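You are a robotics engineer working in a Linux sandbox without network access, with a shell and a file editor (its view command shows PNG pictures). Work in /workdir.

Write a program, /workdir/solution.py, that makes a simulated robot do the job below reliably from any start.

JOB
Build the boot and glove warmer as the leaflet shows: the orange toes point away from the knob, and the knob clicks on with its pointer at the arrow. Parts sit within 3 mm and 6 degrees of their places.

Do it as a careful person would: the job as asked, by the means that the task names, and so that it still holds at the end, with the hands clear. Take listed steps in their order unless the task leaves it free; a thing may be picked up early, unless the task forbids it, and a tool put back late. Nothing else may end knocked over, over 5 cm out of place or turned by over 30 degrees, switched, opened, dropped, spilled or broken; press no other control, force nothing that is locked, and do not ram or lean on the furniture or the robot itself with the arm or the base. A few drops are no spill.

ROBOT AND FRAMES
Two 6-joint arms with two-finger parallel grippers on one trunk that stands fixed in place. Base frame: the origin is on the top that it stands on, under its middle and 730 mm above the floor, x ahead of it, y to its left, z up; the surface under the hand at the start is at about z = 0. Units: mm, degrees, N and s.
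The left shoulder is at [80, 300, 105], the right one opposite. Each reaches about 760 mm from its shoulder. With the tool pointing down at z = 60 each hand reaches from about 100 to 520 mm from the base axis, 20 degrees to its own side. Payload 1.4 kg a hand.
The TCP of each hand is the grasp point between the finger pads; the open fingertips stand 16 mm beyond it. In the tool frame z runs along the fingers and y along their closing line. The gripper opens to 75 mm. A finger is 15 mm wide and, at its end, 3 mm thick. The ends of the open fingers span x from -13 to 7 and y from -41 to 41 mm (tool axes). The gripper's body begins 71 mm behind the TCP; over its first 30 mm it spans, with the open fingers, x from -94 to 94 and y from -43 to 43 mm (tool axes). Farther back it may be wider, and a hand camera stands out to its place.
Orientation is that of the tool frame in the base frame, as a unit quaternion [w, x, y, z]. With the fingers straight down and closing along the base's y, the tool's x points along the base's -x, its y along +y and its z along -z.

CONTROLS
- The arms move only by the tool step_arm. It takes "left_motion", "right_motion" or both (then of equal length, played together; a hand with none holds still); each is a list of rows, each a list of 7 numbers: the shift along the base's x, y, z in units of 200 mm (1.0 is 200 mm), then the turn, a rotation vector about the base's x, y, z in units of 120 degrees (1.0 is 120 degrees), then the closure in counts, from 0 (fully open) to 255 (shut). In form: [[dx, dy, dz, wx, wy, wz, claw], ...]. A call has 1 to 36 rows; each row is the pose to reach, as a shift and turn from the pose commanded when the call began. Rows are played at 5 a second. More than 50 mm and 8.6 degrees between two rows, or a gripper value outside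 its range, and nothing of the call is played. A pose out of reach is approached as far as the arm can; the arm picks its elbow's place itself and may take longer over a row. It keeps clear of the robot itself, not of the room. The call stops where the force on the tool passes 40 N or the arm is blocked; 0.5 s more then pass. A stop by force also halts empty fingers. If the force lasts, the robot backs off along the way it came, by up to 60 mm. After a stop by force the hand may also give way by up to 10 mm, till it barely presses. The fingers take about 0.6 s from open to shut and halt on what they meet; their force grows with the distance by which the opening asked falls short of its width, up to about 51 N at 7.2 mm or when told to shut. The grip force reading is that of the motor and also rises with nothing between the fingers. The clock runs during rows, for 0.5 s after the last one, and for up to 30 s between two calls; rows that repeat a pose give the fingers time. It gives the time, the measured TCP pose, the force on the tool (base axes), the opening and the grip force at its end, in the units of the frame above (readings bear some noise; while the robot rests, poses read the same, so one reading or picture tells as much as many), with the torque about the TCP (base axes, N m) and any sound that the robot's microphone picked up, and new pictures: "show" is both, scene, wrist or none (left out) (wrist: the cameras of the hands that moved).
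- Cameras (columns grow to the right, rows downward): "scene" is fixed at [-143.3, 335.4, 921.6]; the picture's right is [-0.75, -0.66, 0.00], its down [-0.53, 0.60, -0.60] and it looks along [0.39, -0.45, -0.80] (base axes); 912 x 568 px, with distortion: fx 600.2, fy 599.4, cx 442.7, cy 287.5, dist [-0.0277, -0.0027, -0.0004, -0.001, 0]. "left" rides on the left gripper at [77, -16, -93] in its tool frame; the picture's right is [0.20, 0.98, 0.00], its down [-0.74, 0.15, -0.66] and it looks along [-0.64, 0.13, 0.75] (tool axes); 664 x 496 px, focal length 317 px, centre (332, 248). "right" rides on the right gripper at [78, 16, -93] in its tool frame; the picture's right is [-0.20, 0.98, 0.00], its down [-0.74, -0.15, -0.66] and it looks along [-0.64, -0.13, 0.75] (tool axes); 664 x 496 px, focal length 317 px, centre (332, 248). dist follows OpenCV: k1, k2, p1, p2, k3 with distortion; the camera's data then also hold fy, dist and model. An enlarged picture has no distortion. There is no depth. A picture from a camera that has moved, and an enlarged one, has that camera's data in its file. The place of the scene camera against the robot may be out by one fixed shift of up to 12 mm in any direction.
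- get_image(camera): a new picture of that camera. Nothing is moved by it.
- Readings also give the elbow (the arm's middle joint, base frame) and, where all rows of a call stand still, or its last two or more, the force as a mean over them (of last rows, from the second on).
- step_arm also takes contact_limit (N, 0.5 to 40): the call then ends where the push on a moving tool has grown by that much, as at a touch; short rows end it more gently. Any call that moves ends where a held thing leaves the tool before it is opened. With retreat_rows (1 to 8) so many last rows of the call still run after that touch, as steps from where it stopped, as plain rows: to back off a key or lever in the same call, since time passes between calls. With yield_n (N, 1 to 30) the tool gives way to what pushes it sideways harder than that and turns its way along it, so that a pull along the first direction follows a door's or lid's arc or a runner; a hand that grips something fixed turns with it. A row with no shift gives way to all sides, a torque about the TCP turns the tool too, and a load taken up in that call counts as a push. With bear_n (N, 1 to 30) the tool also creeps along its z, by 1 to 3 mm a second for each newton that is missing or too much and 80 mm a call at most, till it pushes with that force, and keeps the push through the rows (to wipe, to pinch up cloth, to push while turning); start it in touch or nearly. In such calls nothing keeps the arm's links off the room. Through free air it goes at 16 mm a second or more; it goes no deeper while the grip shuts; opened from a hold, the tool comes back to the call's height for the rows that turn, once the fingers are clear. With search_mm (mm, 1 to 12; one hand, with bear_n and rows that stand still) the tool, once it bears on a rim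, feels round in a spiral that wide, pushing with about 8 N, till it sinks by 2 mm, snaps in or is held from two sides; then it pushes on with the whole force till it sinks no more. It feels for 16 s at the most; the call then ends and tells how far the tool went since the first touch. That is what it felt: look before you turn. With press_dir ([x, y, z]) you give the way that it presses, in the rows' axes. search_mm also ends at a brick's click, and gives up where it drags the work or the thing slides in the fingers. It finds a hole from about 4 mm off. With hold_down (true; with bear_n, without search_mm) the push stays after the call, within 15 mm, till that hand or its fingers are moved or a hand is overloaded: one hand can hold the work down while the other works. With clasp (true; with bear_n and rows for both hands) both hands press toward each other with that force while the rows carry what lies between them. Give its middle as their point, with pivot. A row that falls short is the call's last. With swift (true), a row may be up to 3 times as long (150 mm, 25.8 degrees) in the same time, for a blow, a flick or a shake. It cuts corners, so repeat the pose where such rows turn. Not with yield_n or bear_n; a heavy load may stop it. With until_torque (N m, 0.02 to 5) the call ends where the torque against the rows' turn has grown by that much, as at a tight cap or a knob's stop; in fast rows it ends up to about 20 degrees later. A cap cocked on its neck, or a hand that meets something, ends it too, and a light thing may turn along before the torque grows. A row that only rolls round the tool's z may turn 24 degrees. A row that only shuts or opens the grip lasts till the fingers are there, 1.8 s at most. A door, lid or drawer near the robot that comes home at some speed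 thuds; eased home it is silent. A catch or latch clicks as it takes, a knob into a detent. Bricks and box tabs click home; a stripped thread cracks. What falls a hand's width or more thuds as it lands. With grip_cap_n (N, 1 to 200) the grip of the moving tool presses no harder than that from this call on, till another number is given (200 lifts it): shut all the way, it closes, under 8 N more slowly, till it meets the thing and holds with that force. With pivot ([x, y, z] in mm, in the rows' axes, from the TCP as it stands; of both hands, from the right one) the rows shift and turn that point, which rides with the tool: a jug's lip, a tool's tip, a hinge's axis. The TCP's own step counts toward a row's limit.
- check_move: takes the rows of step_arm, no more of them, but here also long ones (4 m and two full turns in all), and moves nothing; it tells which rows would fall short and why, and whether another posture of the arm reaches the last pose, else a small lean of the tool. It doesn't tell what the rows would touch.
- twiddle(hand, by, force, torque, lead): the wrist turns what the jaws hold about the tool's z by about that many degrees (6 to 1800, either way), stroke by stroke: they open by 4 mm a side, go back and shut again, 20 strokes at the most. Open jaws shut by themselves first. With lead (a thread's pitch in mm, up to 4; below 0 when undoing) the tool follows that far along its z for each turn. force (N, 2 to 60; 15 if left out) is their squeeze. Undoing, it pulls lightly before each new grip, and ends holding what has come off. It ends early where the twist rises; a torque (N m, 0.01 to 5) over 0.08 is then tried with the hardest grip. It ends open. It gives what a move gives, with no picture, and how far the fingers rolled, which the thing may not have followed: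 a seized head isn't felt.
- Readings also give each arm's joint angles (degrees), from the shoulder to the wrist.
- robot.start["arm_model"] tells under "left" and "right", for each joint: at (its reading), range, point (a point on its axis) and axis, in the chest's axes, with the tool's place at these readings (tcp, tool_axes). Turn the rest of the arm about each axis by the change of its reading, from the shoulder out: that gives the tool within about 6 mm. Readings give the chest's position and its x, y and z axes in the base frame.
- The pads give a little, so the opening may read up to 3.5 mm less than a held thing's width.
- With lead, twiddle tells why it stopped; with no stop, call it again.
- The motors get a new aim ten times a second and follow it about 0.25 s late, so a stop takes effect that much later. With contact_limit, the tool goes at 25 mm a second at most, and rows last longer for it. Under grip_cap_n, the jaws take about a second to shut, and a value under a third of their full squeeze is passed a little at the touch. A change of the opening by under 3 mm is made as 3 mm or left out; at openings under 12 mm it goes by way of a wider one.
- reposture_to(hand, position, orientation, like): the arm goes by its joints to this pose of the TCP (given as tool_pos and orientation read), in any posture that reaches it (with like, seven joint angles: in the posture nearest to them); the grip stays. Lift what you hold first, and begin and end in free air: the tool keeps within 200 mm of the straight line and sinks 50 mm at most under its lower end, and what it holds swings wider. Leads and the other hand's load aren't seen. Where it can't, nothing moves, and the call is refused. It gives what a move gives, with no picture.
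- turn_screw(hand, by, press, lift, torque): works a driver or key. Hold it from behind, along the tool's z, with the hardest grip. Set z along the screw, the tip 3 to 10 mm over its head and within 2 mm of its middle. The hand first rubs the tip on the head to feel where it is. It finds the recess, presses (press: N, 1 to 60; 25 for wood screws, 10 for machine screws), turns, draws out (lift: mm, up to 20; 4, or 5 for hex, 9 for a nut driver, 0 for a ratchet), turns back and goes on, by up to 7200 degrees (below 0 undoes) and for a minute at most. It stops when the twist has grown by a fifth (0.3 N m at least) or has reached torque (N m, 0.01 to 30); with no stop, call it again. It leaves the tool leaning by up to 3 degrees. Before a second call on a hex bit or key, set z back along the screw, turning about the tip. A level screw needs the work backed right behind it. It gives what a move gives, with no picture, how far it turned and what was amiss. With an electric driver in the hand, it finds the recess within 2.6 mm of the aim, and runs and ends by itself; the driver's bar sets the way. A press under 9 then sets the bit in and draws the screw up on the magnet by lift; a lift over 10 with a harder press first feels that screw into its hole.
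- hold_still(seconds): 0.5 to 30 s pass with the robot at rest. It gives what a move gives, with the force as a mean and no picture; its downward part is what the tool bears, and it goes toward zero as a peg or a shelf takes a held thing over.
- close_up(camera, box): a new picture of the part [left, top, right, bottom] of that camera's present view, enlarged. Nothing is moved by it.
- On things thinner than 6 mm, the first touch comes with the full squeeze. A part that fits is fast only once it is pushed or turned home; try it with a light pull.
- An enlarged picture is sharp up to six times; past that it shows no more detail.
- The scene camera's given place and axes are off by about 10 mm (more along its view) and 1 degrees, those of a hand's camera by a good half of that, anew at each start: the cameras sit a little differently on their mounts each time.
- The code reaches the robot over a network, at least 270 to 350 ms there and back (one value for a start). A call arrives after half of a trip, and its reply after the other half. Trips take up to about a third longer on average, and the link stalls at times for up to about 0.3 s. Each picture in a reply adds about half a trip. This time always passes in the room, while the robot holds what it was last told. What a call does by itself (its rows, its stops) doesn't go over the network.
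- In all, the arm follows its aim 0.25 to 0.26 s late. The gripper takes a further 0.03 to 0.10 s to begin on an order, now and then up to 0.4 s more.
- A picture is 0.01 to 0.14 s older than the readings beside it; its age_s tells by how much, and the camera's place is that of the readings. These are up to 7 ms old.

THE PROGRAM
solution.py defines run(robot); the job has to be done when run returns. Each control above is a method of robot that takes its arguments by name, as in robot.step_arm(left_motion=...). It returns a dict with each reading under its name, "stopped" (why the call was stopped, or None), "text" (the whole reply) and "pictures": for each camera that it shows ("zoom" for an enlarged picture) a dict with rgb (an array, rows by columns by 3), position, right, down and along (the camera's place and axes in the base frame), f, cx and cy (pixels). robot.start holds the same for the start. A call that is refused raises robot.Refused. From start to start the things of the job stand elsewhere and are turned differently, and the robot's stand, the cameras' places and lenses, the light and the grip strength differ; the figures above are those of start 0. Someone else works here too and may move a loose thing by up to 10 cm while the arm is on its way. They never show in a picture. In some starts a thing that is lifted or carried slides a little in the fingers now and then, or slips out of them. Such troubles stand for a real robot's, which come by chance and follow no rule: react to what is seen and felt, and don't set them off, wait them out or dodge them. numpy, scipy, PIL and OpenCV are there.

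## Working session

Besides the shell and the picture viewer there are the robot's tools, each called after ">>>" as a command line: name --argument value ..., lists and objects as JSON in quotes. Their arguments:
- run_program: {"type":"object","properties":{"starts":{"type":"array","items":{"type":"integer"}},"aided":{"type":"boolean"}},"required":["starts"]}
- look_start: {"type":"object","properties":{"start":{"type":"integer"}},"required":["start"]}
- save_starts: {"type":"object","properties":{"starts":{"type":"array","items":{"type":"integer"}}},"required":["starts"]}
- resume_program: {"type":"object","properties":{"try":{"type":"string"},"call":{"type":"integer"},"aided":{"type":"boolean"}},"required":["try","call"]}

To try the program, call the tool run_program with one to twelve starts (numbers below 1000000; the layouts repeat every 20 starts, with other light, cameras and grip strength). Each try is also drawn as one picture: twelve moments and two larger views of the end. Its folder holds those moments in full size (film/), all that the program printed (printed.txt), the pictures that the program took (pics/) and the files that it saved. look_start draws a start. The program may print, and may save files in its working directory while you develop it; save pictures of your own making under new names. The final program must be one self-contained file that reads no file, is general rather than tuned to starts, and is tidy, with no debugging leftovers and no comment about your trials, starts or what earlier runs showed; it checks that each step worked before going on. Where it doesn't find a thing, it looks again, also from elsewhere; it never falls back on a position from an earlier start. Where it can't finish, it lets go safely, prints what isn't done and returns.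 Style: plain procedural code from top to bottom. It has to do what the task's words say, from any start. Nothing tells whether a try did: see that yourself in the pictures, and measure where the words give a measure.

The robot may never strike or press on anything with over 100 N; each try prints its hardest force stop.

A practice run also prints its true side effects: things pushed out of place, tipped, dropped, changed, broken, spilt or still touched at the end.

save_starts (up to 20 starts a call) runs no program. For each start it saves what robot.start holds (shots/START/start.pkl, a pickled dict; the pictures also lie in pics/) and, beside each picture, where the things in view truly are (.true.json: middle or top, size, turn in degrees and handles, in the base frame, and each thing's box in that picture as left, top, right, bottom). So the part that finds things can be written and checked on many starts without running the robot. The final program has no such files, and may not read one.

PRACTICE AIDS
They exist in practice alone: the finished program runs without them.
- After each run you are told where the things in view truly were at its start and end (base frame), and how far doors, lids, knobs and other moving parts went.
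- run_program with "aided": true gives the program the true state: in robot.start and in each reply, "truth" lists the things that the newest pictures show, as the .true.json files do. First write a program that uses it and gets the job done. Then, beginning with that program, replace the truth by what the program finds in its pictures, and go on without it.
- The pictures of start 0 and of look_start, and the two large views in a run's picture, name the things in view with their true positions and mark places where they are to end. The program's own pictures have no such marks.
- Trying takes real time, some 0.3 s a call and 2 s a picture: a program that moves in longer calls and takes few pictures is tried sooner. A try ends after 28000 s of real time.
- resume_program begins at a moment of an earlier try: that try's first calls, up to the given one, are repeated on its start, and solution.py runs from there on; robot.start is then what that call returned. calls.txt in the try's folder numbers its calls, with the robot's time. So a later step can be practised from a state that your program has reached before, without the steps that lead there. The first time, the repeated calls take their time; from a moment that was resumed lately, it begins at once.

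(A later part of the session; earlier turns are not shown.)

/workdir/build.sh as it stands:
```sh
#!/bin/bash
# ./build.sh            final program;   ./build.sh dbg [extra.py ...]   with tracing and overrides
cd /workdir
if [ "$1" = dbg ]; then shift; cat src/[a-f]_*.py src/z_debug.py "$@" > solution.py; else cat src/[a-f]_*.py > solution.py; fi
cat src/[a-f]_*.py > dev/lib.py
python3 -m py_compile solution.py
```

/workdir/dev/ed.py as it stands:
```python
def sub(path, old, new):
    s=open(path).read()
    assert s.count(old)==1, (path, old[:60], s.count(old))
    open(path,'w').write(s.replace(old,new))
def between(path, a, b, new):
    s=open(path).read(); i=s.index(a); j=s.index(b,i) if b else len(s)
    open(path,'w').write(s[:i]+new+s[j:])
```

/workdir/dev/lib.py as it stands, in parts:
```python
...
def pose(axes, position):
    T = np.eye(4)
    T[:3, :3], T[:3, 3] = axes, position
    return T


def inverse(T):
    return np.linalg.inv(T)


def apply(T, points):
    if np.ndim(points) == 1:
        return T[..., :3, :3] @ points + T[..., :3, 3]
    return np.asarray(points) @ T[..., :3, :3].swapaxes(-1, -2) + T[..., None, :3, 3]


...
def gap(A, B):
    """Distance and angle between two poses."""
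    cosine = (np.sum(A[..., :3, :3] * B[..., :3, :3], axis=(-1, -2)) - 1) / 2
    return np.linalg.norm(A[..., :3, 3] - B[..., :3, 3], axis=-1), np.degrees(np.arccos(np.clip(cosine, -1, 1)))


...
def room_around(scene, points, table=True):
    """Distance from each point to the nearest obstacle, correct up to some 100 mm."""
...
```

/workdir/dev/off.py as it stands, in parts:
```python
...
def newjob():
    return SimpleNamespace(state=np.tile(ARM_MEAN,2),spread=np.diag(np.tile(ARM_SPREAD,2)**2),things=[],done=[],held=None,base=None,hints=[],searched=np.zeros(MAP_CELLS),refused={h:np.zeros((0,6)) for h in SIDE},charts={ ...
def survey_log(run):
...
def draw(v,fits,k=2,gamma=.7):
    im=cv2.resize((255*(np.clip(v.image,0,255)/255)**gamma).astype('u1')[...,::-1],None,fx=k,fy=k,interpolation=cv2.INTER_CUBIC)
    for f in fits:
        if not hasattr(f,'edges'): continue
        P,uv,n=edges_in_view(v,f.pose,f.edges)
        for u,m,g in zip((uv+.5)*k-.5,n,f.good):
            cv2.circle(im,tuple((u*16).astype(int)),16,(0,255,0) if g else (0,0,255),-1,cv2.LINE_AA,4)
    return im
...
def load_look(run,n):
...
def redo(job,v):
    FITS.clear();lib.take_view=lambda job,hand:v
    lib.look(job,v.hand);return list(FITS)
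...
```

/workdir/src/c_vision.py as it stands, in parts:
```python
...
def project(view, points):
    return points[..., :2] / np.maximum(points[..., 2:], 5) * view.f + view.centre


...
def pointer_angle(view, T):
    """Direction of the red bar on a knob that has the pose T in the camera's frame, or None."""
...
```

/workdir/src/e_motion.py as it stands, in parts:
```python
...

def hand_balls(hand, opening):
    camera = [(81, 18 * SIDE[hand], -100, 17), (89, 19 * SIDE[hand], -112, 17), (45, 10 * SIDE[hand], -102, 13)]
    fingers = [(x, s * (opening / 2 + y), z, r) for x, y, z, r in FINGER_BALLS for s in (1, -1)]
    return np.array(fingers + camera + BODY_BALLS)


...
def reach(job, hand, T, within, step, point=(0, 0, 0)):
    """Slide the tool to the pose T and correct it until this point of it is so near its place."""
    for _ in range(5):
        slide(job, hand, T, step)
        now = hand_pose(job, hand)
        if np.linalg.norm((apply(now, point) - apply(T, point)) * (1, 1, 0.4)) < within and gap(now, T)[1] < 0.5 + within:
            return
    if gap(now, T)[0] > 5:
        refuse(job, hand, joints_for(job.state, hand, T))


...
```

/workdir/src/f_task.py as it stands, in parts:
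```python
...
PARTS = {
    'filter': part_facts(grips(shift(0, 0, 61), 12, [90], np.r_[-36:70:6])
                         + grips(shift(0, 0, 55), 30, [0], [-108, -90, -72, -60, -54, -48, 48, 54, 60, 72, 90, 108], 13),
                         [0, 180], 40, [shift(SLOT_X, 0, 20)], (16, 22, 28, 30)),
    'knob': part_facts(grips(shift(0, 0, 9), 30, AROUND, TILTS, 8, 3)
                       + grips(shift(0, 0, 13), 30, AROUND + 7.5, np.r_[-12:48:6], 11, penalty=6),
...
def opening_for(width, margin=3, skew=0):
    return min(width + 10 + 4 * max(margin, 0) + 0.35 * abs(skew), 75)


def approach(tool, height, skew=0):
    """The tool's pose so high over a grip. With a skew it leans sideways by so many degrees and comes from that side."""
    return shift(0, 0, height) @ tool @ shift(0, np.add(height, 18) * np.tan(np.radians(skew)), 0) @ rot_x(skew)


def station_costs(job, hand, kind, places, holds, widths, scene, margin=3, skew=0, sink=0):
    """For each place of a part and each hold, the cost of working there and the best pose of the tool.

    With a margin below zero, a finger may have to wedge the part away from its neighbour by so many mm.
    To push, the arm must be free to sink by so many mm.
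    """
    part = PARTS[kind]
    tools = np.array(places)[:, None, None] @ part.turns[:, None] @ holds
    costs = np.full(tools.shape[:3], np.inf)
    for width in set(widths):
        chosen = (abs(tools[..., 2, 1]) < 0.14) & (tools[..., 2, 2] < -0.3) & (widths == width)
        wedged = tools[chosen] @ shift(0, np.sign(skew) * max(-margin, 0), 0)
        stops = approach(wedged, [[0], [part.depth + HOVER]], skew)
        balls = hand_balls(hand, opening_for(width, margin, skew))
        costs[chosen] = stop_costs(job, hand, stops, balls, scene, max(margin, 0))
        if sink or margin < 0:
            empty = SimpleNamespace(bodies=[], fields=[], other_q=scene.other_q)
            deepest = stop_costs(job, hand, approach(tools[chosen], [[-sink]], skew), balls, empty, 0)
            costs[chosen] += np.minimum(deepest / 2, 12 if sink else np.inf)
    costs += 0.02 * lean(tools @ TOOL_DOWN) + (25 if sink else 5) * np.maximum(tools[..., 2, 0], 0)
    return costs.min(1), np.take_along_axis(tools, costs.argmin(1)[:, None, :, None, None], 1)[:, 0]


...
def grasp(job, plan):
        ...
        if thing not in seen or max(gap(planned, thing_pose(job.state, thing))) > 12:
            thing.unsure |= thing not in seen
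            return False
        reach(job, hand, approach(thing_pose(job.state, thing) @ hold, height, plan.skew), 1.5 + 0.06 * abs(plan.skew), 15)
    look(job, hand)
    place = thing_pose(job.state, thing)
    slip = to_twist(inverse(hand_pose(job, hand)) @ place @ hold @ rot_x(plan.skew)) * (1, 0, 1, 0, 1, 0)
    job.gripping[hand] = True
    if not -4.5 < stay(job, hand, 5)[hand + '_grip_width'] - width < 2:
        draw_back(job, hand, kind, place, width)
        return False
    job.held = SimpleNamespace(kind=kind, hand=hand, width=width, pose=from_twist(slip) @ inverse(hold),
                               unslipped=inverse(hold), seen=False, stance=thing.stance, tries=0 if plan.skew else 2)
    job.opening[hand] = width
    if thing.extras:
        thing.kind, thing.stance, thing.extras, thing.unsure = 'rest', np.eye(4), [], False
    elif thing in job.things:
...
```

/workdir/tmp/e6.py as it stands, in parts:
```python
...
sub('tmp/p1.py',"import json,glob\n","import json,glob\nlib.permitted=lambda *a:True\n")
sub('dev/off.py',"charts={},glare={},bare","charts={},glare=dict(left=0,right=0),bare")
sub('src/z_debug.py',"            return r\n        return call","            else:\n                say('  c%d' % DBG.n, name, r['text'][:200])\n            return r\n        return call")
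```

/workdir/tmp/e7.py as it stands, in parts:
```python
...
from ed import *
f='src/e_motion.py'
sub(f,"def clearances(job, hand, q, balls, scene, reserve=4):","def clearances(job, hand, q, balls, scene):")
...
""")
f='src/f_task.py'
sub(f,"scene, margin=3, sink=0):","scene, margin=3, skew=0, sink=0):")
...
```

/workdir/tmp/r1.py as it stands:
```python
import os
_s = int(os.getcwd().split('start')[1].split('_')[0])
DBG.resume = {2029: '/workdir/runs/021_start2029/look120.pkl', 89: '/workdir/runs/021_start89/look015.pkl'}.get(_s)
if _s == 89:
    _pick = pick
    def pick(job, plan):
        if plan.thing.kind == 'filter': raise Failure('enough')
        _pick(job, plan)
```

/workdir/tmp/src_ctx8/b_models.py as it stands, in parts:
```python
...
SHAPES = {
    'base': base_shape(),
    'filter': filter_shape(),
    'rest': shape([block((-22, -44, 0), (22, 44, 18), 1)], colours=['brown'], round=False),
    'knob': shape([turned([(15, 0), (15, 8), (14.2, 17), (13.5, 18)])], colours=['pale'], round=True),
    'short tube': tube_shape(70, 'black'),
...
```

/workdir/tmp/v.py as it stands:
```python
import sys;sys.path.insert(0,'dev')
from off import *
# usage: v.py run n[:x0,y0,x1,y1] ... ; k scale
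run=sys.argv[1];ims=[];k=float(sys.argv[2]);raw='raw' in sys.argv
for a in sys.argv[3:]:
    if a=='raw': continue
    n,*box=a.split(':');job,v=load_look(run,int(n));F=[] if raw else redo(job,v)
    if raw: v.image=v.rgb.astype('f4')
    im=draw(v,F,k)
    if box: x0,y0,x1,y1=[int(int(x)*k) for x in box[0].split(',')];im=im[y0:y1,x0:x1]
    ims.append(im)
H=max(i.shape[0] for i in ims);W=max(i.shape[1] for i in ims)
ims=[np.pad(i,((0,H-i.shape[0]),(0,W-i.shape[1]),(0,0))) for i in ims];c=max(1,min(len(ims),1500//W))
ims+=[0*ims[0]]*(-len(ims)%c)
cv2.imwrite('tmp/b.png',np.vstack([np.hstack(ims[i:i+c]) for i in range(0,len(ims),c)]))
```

View /workdir/tmp/b.png

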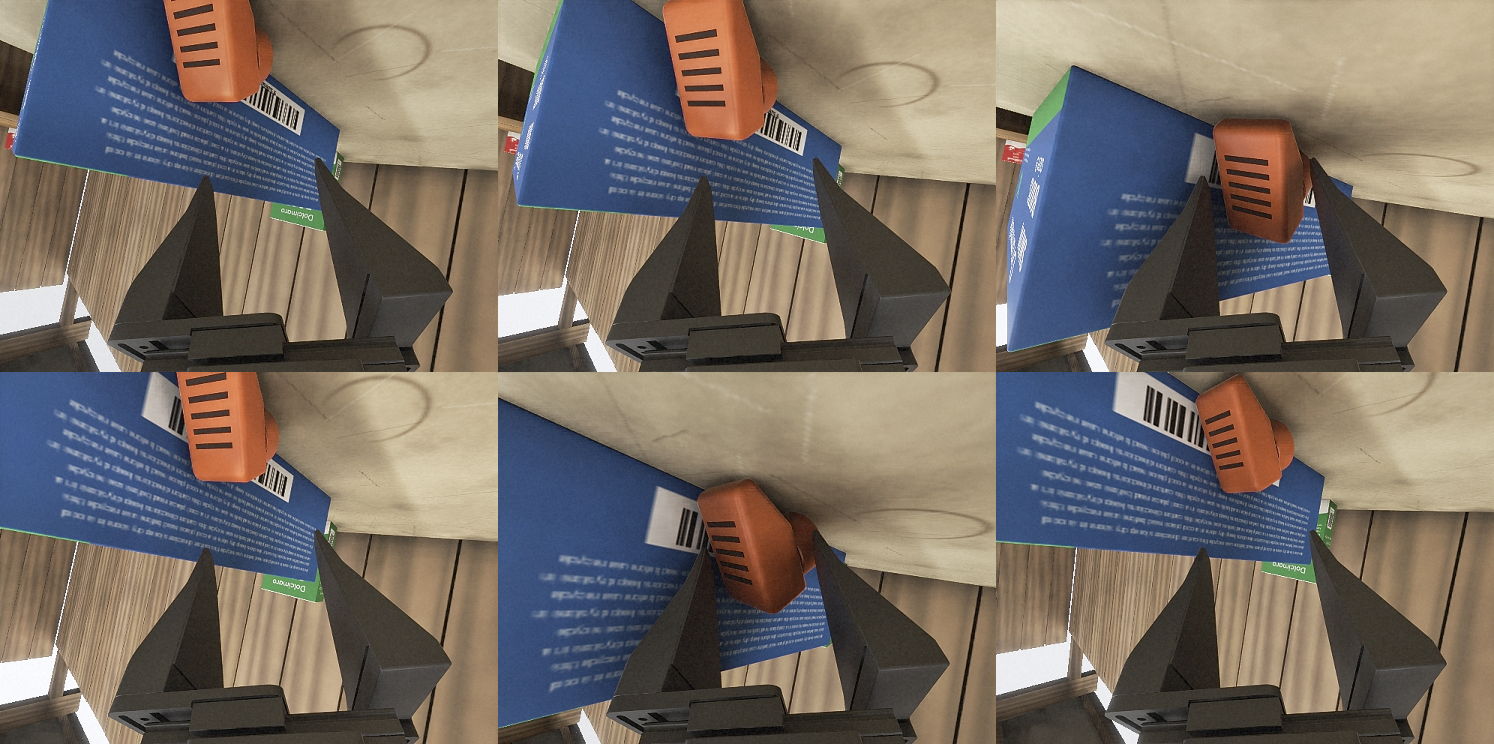

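```bash
cd /workdir && grep -n "samples" src/b_models.py && python3 - <<'E'
import sys;sys.path.insert(0,'dev')
from ed import *
f='src/f_task.py'
sub(f,'''def station_costs(''','''def fits_between(kind, holds, opening, skew):
    """For each hold, whether the fingers pass by the part when they come in with this skew."""
    x, y, z = apply(inverse(approach(holds, 0, skew)), np.vstack([part.samples for part in SHAPES[kind].pieces])).T
    return ~np.any((z < 16) & (z - 22 < x) & (x < 9) & (abs(y) > opening / 2 - 0.5), axis=0) | (skew == 0)


def station_costs(''')
sub(f,'''        chosen = (abs(tools[..., 2, 1]) < 0.14) & (tools[..., 2, 2] < -0.3) & (widths == width)
''','''        opening = opening_for(width, margin, skew)
        chosen = (widths == width) & fits_between(kind, holds, opening, skew)
        chosen = chosen & (abs(tools[..., 2, 1]) < 0.14) & (tools[..., 2, 2] < -0.3)
''')
sub(f,'hand_balls(hand, opening_for(width, margin, skew))','hand_balls(hand, opening)')
sub(f,"- width < 2:","- width < 2 + 0.35 * abs(plan.skew):")
sub('src/e_motion.py','''            return
    if gap(now, T)[0] > 5:''','''            return
        if np.linalg.norm(job.reply[hand + '_ft_force']) > 13:
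            break
    if gap(now, T)[0] > 5:''')
E
./build.sh dbg tmp/r1.py; cat tmp/o3.txt | cut -c1-200; OMP_NUM_THREADS=1 python3 - <<'E'
import sys;sys.path.insert(0,'dev')
from off import *
for k,p in PARTS.items():
    print(k,len(p.holds),[len(x.samples) for x in SHAPES[k].pieces],[len(x.points) for x in SHAPES[k].pieces],[int(sum((fits_between(k,p.holds,opening_for(w,0,s),s)&(p.widths==w)).sum() for w in set(p.widths))) for s in (0,8,16,27)])
E
```

```text
17:    """Convex hull of the points, with a few samples inside. A distinct piece stands out even from its own shape."""
20:    samples = MIXTURES @ points[np.argmax(points @ FACETS[::3].T, axis=0)]
21:    return SimpleNamespace(points=points, reach=(points @ FACETS.T).max(0), centre=centre, samples=samples,
Traceback (most recent call last):
  File "/workdir/tmp/p2.py", line 39, in <module>
    out=play(job)
  File "/workdir/tmp/p2.py", line 12, in play
    p=choose_pick(job,next_things(job,kind0));th,hand,hold,w,m=p.thing,p.hand,p.hold,p.width,p.margin;kind=th.kind
                      ~~~~~~~~~~~^^^^^^^^^^^
  File "/workdir/dev/lib.py", line 1876, in next_things
    if thing.kind in PARTS and not thing.checked and job.clearings < 12:
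                                                     ^^^^^^^^^^^^^
AttributeError: 'types.SimpleNamespace' object has no attribute 'clearings'
filter 30 [40, 40] [912, 912] [30, 29, 30, 27]
knob 1200 [40] [256] [1200, 1200, 1200, 1200]
short tube 40 [40, 40] [256, 192] [40, 40, 35, 24]
glove nozzle 80 [40] [448] [80, 80, 80, 68]
long tube 40 [40, 40] [256, 192] [40, 37, 34, 20]
boot nozzle 572 [40, 40] [192, 1596] [572, 570, 476, 410]
```

```bash
cd /workdir && python3 - <<'E'
import sys;sys.path.insert(0,'dev')
from ed import *
f='src/f_task.py'
between(f,'def fits_between','def station_costs','''def fits_between(kind, holds, opening, skew):
    """For each hold, whether the open fingers pass by the part when they come in with this skew."""
    pads = [(x, y, z) for z in range(15, -40, -6) for x in range(7, z - 23, -6) for y in (opening / 2, -opening / 2)]
    alone = SimpleNamespace(bodies=[(SHAPES[kind], np.eye(4))], fields=[])
    room = room_around(alone, apply(approach(holds, 0, skew), pads).reshape(-1, 3), False)
    return room.reshape(len(holds), len(pads)).min(1) > 0.5


''')
sub(f,'''        chosen = (widths == width) & fits_between(kind, holds, opening, skew)
        chosen = chosen & (abs(tools[..., 2, 1]) < 0.14) & (tools[..., 2, 2] < -0.3)
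''','''        chosen = (abs(tools[..., 2, 1]) < 0.14) & (tools[..., 2, 2] < -0.3) & (widths == width)
        if skew and (used := chosen.any((0, 1))).any():
            chosen[..., used] &= fits_between(kind, holds[used], opening, skew)
''')
sub('dev/off.py','base=None,hints','base=None,clearings=0,hints')
E
./build.sh dbg tmp/r1.py;  OMP_NUM_THREADS=1 python3 - <<'E'
import sys;sys.path.insert(0,'dev')
from off import *
for k,p in PARTS.items():
    t=time.time();print(k,len(p.holds),[int(sum((fits_between(k,p.holds,opening_for(w,0,s),s)&(p.widths==w)).sum() for w in set(p.widths))) for s in (0,8,16,27)],time.time()-t)
E
(OMP_NUM_THREADS=1 nohup python3 tmp/p2.py 0 1 2 3 4 5 6 7 8 9 10 11 12 13 14 15 16 17 18 19 > tmp/o3.txt 2>&1 &);  OMP_NUM_THREADS=1 timeout 560 python3 tmp/p11.py move 8 kgb
```

```text
filter 30 [28, 28, 23, 13] 0.03218507766723633
knob 1200 [1200, 1200, 1200, 1200] 0.6911675930023193
short tube 40 [40, 34, 11, 4] 0.01424407958984375
glove nozzle 80 [80, 80, 52, 31] 0.025159120559692383
long tube 40 [40, 33, 9, 4] 0.013051986694335938
boot nozzle 572 [572, 423, 275, 138] 0.8303637504577637
4 kn [531 105  53] st1.0 b[269  56]; 6 gl [ 118 -335    0] st1.0 b[-132 -134]; 8 kn [  95 -415  340] st1.0 b[-171 -216]; 12 kn [ 113 -341  426] st1.0 b[-138 -140]; 14 kn [ 130 -312 1054] st1.0 b[-113 -409]; 19 gl [344  68   0] st1.0 b[95 68]
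knob {(3, 0): 135, (0, 0): 13, (0, 8): 7, None: 4, (0, 16): 1}
glove nozzle {(3, 0): 153, None: 2, (0, 16): 1, (0, 0): 3, (0, 8): 1}
boot nozzle {(3, 0): 143, (0, 27): 3, (0, 0): 7, (0, 8): 2, (0, 16): 3, (-12, 27): 2}
```

>>> resume_program --try "021_start89" --call 38 --aided true

```text
start 89: the program ran to its end; ended at 210 s after 42 calls; force stops 0; side effects: none; picture: runs/025_start89/film.png
truly, at the start (base frame, mm): short tube middle [294.0, 239.0, 44.0], turned -127.0 degrees; short tube middle [319.0, 350.0, 44.0], turned 145.0 degrees; short tube middle [152.0, -318.0, 44.0], turned 53.0 degrees; short tube middle [95.0, -80.0, 44.0], turned -131.0 degrees; long tube middle [428.0, -36.0, 59.0], turned -179.0 degrees; boot nozzle middle [10.0, 180.0, 28.0], turned 68.0 degrees; glove nozzle middle [396.0, 84.0, 32.0], turned -164.0 degrees; long tube middle [142.0, -445.0, 59.0], turned 135.0 degrees; boot nozzle middle [260.0, -474.0, 28.0], turned 82.0 degrees; glove nozzle middle [354.0, -526.0, 32.0], turned 106.0 degrees; air filter middle [229.0, 89.0, 36.0], turned -35.0 degrees; timer knob middle [369.0, -432.0, 9.0], turned 42.0 degrees; work glove box middle [400.0, 495.0, 40.0], turned -92.0 degrees; warmer base middle [255.0, -100.0, 39.0], turned -90.0 degrees; filter rest middle [229.0, 89.0, 9.0], turned -35.0 degrees; leaflet middle [578.0, 25.0, 133.0], turned -88.0 degrees
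truly, at the end (base frame, mm): short tube middle [294.0, 239.0, 44.0], turned -127.0 degrees; short tube middle [319.0, 350.0, 44.0], turned 145.0 degrees; short tube middle [152.0, -318.0, 44.0], turned 53.0 degrees; short tube middle [95.0, -80.0, 44.0], turned -131.0 degrees; long tube middle [428.0, -36.0, 59.0], turned -179.0 degrees; boot nozzle middle [425.0, -323.0, 28.0], turned -107.0 degrees; glove nozzle middle [396.0, 84.0, 32.0], turned -164.0 degrees; long tube middle [142.0, -445.0, 59.0], turned 135.0 degrees; glove nozzle middle [354.0, -526.0, 32.0], turned 106.0 degrees; air filter middle [229.0, 89.0, 36.0], turned -35.0 degrees; timer knob middle [369.0, -432.0, 9.0], turned 42.0 degrees; snow boot box middle [400.0, -695.0, 60.0], turned -88.0 degrees
Stopped: enough
Not fitted: 1 x filter, 1 x knob, 4 x short tube, 2 x glove nozzle, 2 x long tube, 2 x boot nozzle
done 0 calls 80 looks 13 real 85 s cpu 12
```

>>> resume_program --try "021_start2029" --call 434 --aided true

```text
start 2029: the program ran to its end; ended at 938 s after 62 calls; force stops 0; side effects: none; picture: runs/026_start2029/film.png
truly, at the start (base frame, mm): short tube middle [294.0, 239.0, 44.0], turned -127.0 degrees; short tube middle [319.0, 350.0, 44.0], turned 145.0 degrees; short tube middle [152.0, -318.0, 44.0], turned 53.0 degrees; short tube middle [95.0, -80.0, 44.0], turned -131.0 degrees; long tube middle [428.0, -36.0, 59.0], turned -179.0 degrees; boot nozzle middle [10.0, 180.0, 28.0], turned 68.0 degrees; glove nozzle middle [396.0, 84.0, 32.0], turned -164.0 degrees; long tube middle [142.0, -445.0, 59.0], turned 135.0 degrees; boot nozzle middle [260.0, -474.0, 28.0], turned 82.0 degrees; glove nozzle middle [354.0, -526.0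, 32.0], turned 106.0 degrees; air filter middle [229.0, 89.0, 36.0], turned -35.0 degrees; timer knob middle [369.0, -432.0, 9.0], turned 42.0 degrees; work glove box middle [400.0, 495.0, 40.0], turned -92.0 degrees; warmer base middle [255.0, -100.0, 39.0], turned -90.0 degrees; filter rest middle [229.0, 89.0, 9.0], turned -35.0 degrees; leaflet middle [578.0, 25.0, 133.0], turned -88.0 degrees
truly, at the end (base frame, mm): short tube middle [220.0, -3.0, 104.0], turned -171.0 degrees; short tube middle [219.0, -197.0, 104.0], turned 10.0 degrees; short tube middle [297.0, -44.0, 104.0], turned -83.0 degrees; short tube middle [297.0, -154.0, 104.0], turned -176.0 degrees; long tube middle [297.0, -44.0, 189.0], turned -120.0 degrees; boot nozzle middle [312.0, -154.0, 258.0], turned -90.0 degrees; glove nozzle middle [220.0, -3.0, 162.0], turned 165.0 degrees; long tube middle [297.0, -154.0, 189.0], turned 165.0 degrees; boot nozzle middle [312.0, -44.0, 258.0], turned -90.0 degrees; glove nozzle middle [219.0, -197.0, 162.0], turned -179.0 degrees; air filter middle [252.0, -100.0, 52.0], turned -90.0 degrees; timer knob middle [209.0, -100.0, 69.0], turned -90.0 degrees; snow boot box middle [400.0, -695.0, 60.0], turned -88.0 degrees
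The warmer is built.
done 12 calls 496 looks 16 real 183 s cpu 33
```

```bash
cd /workdir && python3 tmp/odd.py 025 | cut -c1-1000; python3 tmp/odd.py 026 | cut -c1-1000; cut -c1-200 tmp/o3.txt
```

```text
start89 | look*5 ; PICK c51 boot right at [ 34 175 158] tilt 12 $55 TIGHT16 | done 0 calls 80 looks 13 real 85 s cpu 1
start2029 | PICK c435 boot right at [ 324 -565 524] tilt -12 $50 TIGHT27 STANCE 0.6 w42 ; PICK c461 boot left at [119 74 269] tilt 66 $5 STANCE 0.6 w42 | done 12 calls 496 looks 16 real 183 s cp
0 [ 255. -200.    0.]  fR18 kR0 sR12 sR6 sL24 sL54 gR36 gR30 lR30 lR30 bR0(5s)> bR42 bR0$29x(5s)> bR42 13s
1 [ 255. -100.    0.]  fL24 kR0 sR6 sR12 sR12 sR12 gL30 gR24 lR30 lR24 bR42x bL60x 3s
2 [255. 300.   0.]  fL6 kL18 sL6 sL12 sR30 sL0 gL30 gL30 lL30 lL42 bL0(6s)> bL42 bR18(7s)> bL42 16s
3 [ 205. -350.    0.]  fR18 kR-12$38 sR6 sR6 sR6 sR18 gR18 gL42 lR30 lR36 bR12(5s)> bR48 bR24$27(5s)> bR48 17s
4 [255.  50.   0.]  fL12 kL0 sL6 sR12 sL12 sR12 gL42 gR30 lL30 lL66 bR0(7s)> bL48 bL0(8s)> bL54 18s
5 [255.   0.   0.]  fL12 kR6 sL12 sR6 sL18 sR18 gR24 gR30 lR30 lL30 bL48 bR0(9s)> bR48 12s
6 [ 255. -200.    0.]  fR6 kR12 sR12 sR12 sL24 sR6 gL36 gR18 lR30 lR30 bL0(6s)> bR42 bR6(7s)> bR48 16s
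7 [205. 200.   0.]  kL0!-8$29(11s)> fL12 kL0 sL12 sL6 sR24 sL24 gR36 gL24 lL30 lL30 bL0(4s)> bL48 bR-12$25(4s)> bL48 22s
8 no base
9 [ 255. -100.    0.]  fL24 kR6 sL12 sR12 sL48 sR-18$24 gL42 gR24 lR24 lR42 bR42$22x bR0(5s)> bR48 8s
10 [255. 200.   0.]  fL6 kL12 sL12 sL6 sL18 sL6 gR42 gL24 lL30 lL30 bL42 bL42 3s
11 [ 205. -350.    0.]  fR6 kR0 sR12 sR18 sR0 sL36 gL42 gR18 lR30 lR36 bR0(6s)> bR48 bL0(7s)> bR48 16s
12 [ 255. -200.    0.]  bL30> kR0!-8$28(10s)> fR6 kR0 sR12 sR12 sL18 sR18 gR30 gR30 lR42 bR42 bR0(7s)> bR48 23s
13 [ 255. -100.    0.]  fL48 kR0 sR6 sR12 sL42 sR54 gR42 gR24 lL42 bR0(6s)> bR48 bL30$23(6s)> bR48 15s
14 [255. 100.   0.]  fL12 sL12 sL12 sL6 sR18 gL36 gL18 lR30 bL48 bR0(7s)> bL48 10s
15 [255. 200.   0.]  fL12 kL0 sL12 sL42 sL48 sR54 gL24 gL36 lR42 lL30 bL42 bL42 3s
16 no base
17 [255. 100.   0.]  fL0 kL0 sL6 sL12 sL24 sR18 gL18 gR36 lL30 lL30 bL0(7s)> bL48 bR0(7s)> bL48 16s
18 [ 205. -250.    0.]  bR42> fR6 kR0$29(5s) sR12 sR18 sR6 sR18 gL42 gR18 lR30 lR24 bR48 bR6(7s)> bR48 15s
19 [255.   0.   0.]  fL18 kR6 sL12 sR6 sL12 sR12 gL36 gR42 lL30 lL42 bL48x bR0(6s)> bR48 10s
```

```bash
cd /workdir; grep -v "^   base" runs/025_start89/trace.txt | grep -v "^  c" | cut -c1-190 | head -24; ./build.sh dbg; python3 tmp/v.py 025_start89 0.75 1 2 3 4 5 6 raw
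```

```text
 LOOK 1 0.6s seen ['kn'] shares 0.74/29 0.38/10 0.38/10 0.00/0 0.45/13 0.45/13 play [ 0.06 -0.01 -0.01 -0.01 -0.07  0.03] unsure ['knob']
LOOK_AT c39 [ 381.  -437.5    9. ] missing {'knob': 1}
 LOOK 2 0.5s seen ['kn'] shares 0.69/27 0.50/6 0.50/6 0.50/6 0.28/5 play [ 0.02 -0.01 -0.03 -0.07  0.   -0.  ] unsure ['knob']
LOOK_AT c41 [ 381. -438.   25.] missing {'knob': 1}
 LOOK 3 0.7s seen ['gl', 'bo', 'lo'] shares 0.86/44 0.99/176 0.85/46 1.00/36 0.31/4 0.31/4 0.00/0 play [-0.08 -0.01 -0.02 -0.03  0.12 -0.09] unsure ['knob']
LOOK_AT c44 [ 380.4 -438.8    9. ] missing {'knob': 1}
 LOOK 4 0.4s seen ['gl', 'bo', 'kn'] shares 0.81/42 0.99/164 0.67/26 play [-0.08 -0.03 -0.04 -0.08  0.1  -0.05] unsure ['knob']
LOOK_AT c46 [ 429. -372.   25.] missing {'knob': 1}
 LOOK 5 0.5s seen ['gl', 'lo'] shares 0.90/35 1.00/67 0.72/18 0.58/18 0.58/18 play [-0.01 -0.   -0.01 -0.02  0.02 -0.06] unsure ['knob']
LOOK_AT c48 [ 377.  -443.9    9. ] missing {'knob': 1}
 LOOK 6 0.2s seen ['bo', 'kn'] shares 0.94/32 0.79/31 play [-0.18  0.02  0.06  0.2   0.19 -0.01] unsure []
CHOOSE_PICK c51 boot nozzle
  (2.1s)
PICK c51 boot nozzle right at [ 34 175 158] tilt 12 $55 TIGHT16
 LOOK 7 0.2s seen ['bo'] shares 0.97/172 play [ 0.14  0.05  0.04  0.02 -0.14  0.07] unsure []
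 LOOK 8 0.2s seen ['bo'] shares 0.98/181 play [ 0.13  0.01  0.02  0.03 -0.12  0.07] unsure []
 LOOK 9 0.2s seen ['bo'] shares 0.96/188 play [ 0.03  0.02  0.01 -0.02 -0.06  0.02] unsure []
 LOOK 10 0.3s seen [] shares 0.33/63 0.32/60 0.33/62 play [0. 0. 0. 0. 0. 0.] unsure []
   held slip [ 0.6  0.   3.4 -0.   0.2  0. ] in base [-230.   270.6   28.2] axis [ -6.1 -13.3] head 155.5 est-true [10.6  2.3 -1.8] true [9.0, 167.0, 57.0] yaw 74.0 tilt 1
CHOOSE_PLACE c62 
  (1.1s)
SET_DOWN c62 [ 419.7 -330.3    0. ]
 LOOK 11 0.4s seen ['kn'] shares 0.31/59 0.30/55 0.30/55 0.77/33 play [-0.11 -0.03  0.    0.1   0.15 -0.05] unsure []
   held slip [ 0.6  0.   3.4 -0.   0.2  0. ] in base [ 154.7 -230.1   37.6] axis [-0.4  0.3] head -14.4 est-true [10.9 -6.3 -4.3] true [425.0, -329.0, 70.0] yaw -95.0 tilt 15
```

View /workdir/tmp/b.png

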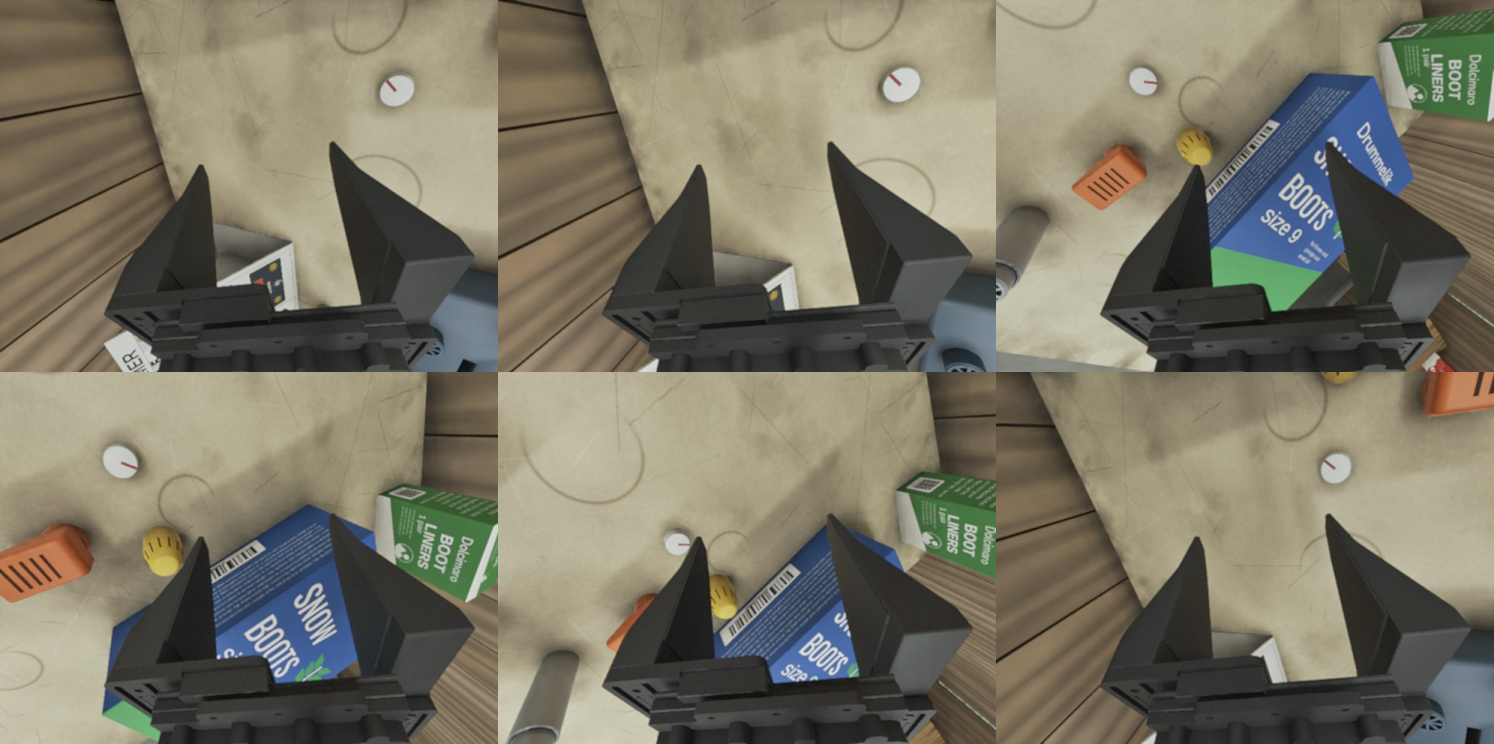

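```bash
cd /workdir && python3 - <<'E'
import sys;sys.path.insert(0,'dev')
from ed import *
between('src/d_detect.py','''            if fit.share > 0.75 and (near or''','''            return True
        job.spread = loosened''','''            pointer = pointer_angle(view, fit.pose) if thing.kind == 'knob' and thing.stance[2, 2] > 0.9 else None
            job.state[thing.slot][2] += pointer or 0
            if (fit.share > 0.75 or near and pointer) and (near or thing.eye is None or np.linalg.norm(eye - thing.eye) > 60):
                thing.unsure = False
''')
E
./build.sh dbg; cat > tmp/n3.py <<'E'
import sys;sys.path.insert(0,'dev')
from off import *
ims=[]
for n in (1,2,4):
    job,v=load_look('025_start89',n);F=redo(job,v);f=[f for f in F if hasattr(f,'edges') and 30<len(f.edges)<45][0]
    im=draw(v,[f],6,1);c=(project(v,f.pose[:3,3])*6).astype(int);ims.append(im[c[1]-220:c[1]+220,c[0]-220:c[0]+220])
cv2.imwrite('tmp/b.png',np.hstack(ims))
E
OMP_NUM_THREADS=1 python3 tmp/n3.py; sed -n 113,128p src/c_vision.py
```

```text
def find_edges(view, pixels, normals, signs, reach):
    """Offset along each normal of the likeliest step in the picture, and whether there is one."""
    offsets = np.arange(-reach - 1, reach + 1.01, 0.5)
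    line = pixels[:, None] + offsets[:, None] * normals[:, None]
    aside = normals[:, None, ::-1] * (0.8, -0.8)
    profile = (sample(view.image, line + aside) + sample(view.image, line - aside)) / 2
    change = profile[:, 2:] - profile[:, :-2]
    strength = np.where(signs[:, None] == 0, np.sqrt(np.mean(change ** 2, axis=2)), change.mean(2) * signs[:, None])
    offsets = offsets[2:-2]
    before, here, after = strength[:, :-2], strength[:, 1:-1], strength[:, 2:]
    peaks = (here >= before) & (here > after) & (here > 1.2 + 0.012 * profile[:, 2:-2].mean(2))
    best = np.argmax(np.where(peaks, here * np.exp(-(offsets / reach) ** 2), -1), axis=1)
    pick = np.arange(len(best)), best
    bend = np.minimum(before[pick] - 2 * here[pick] + after[pick], -1e-6)
    return offsets[best] + np.clip(0.25 * (before[pick] - after[pick]) / bend, -0.3, 0.3), peaks[pick]
```

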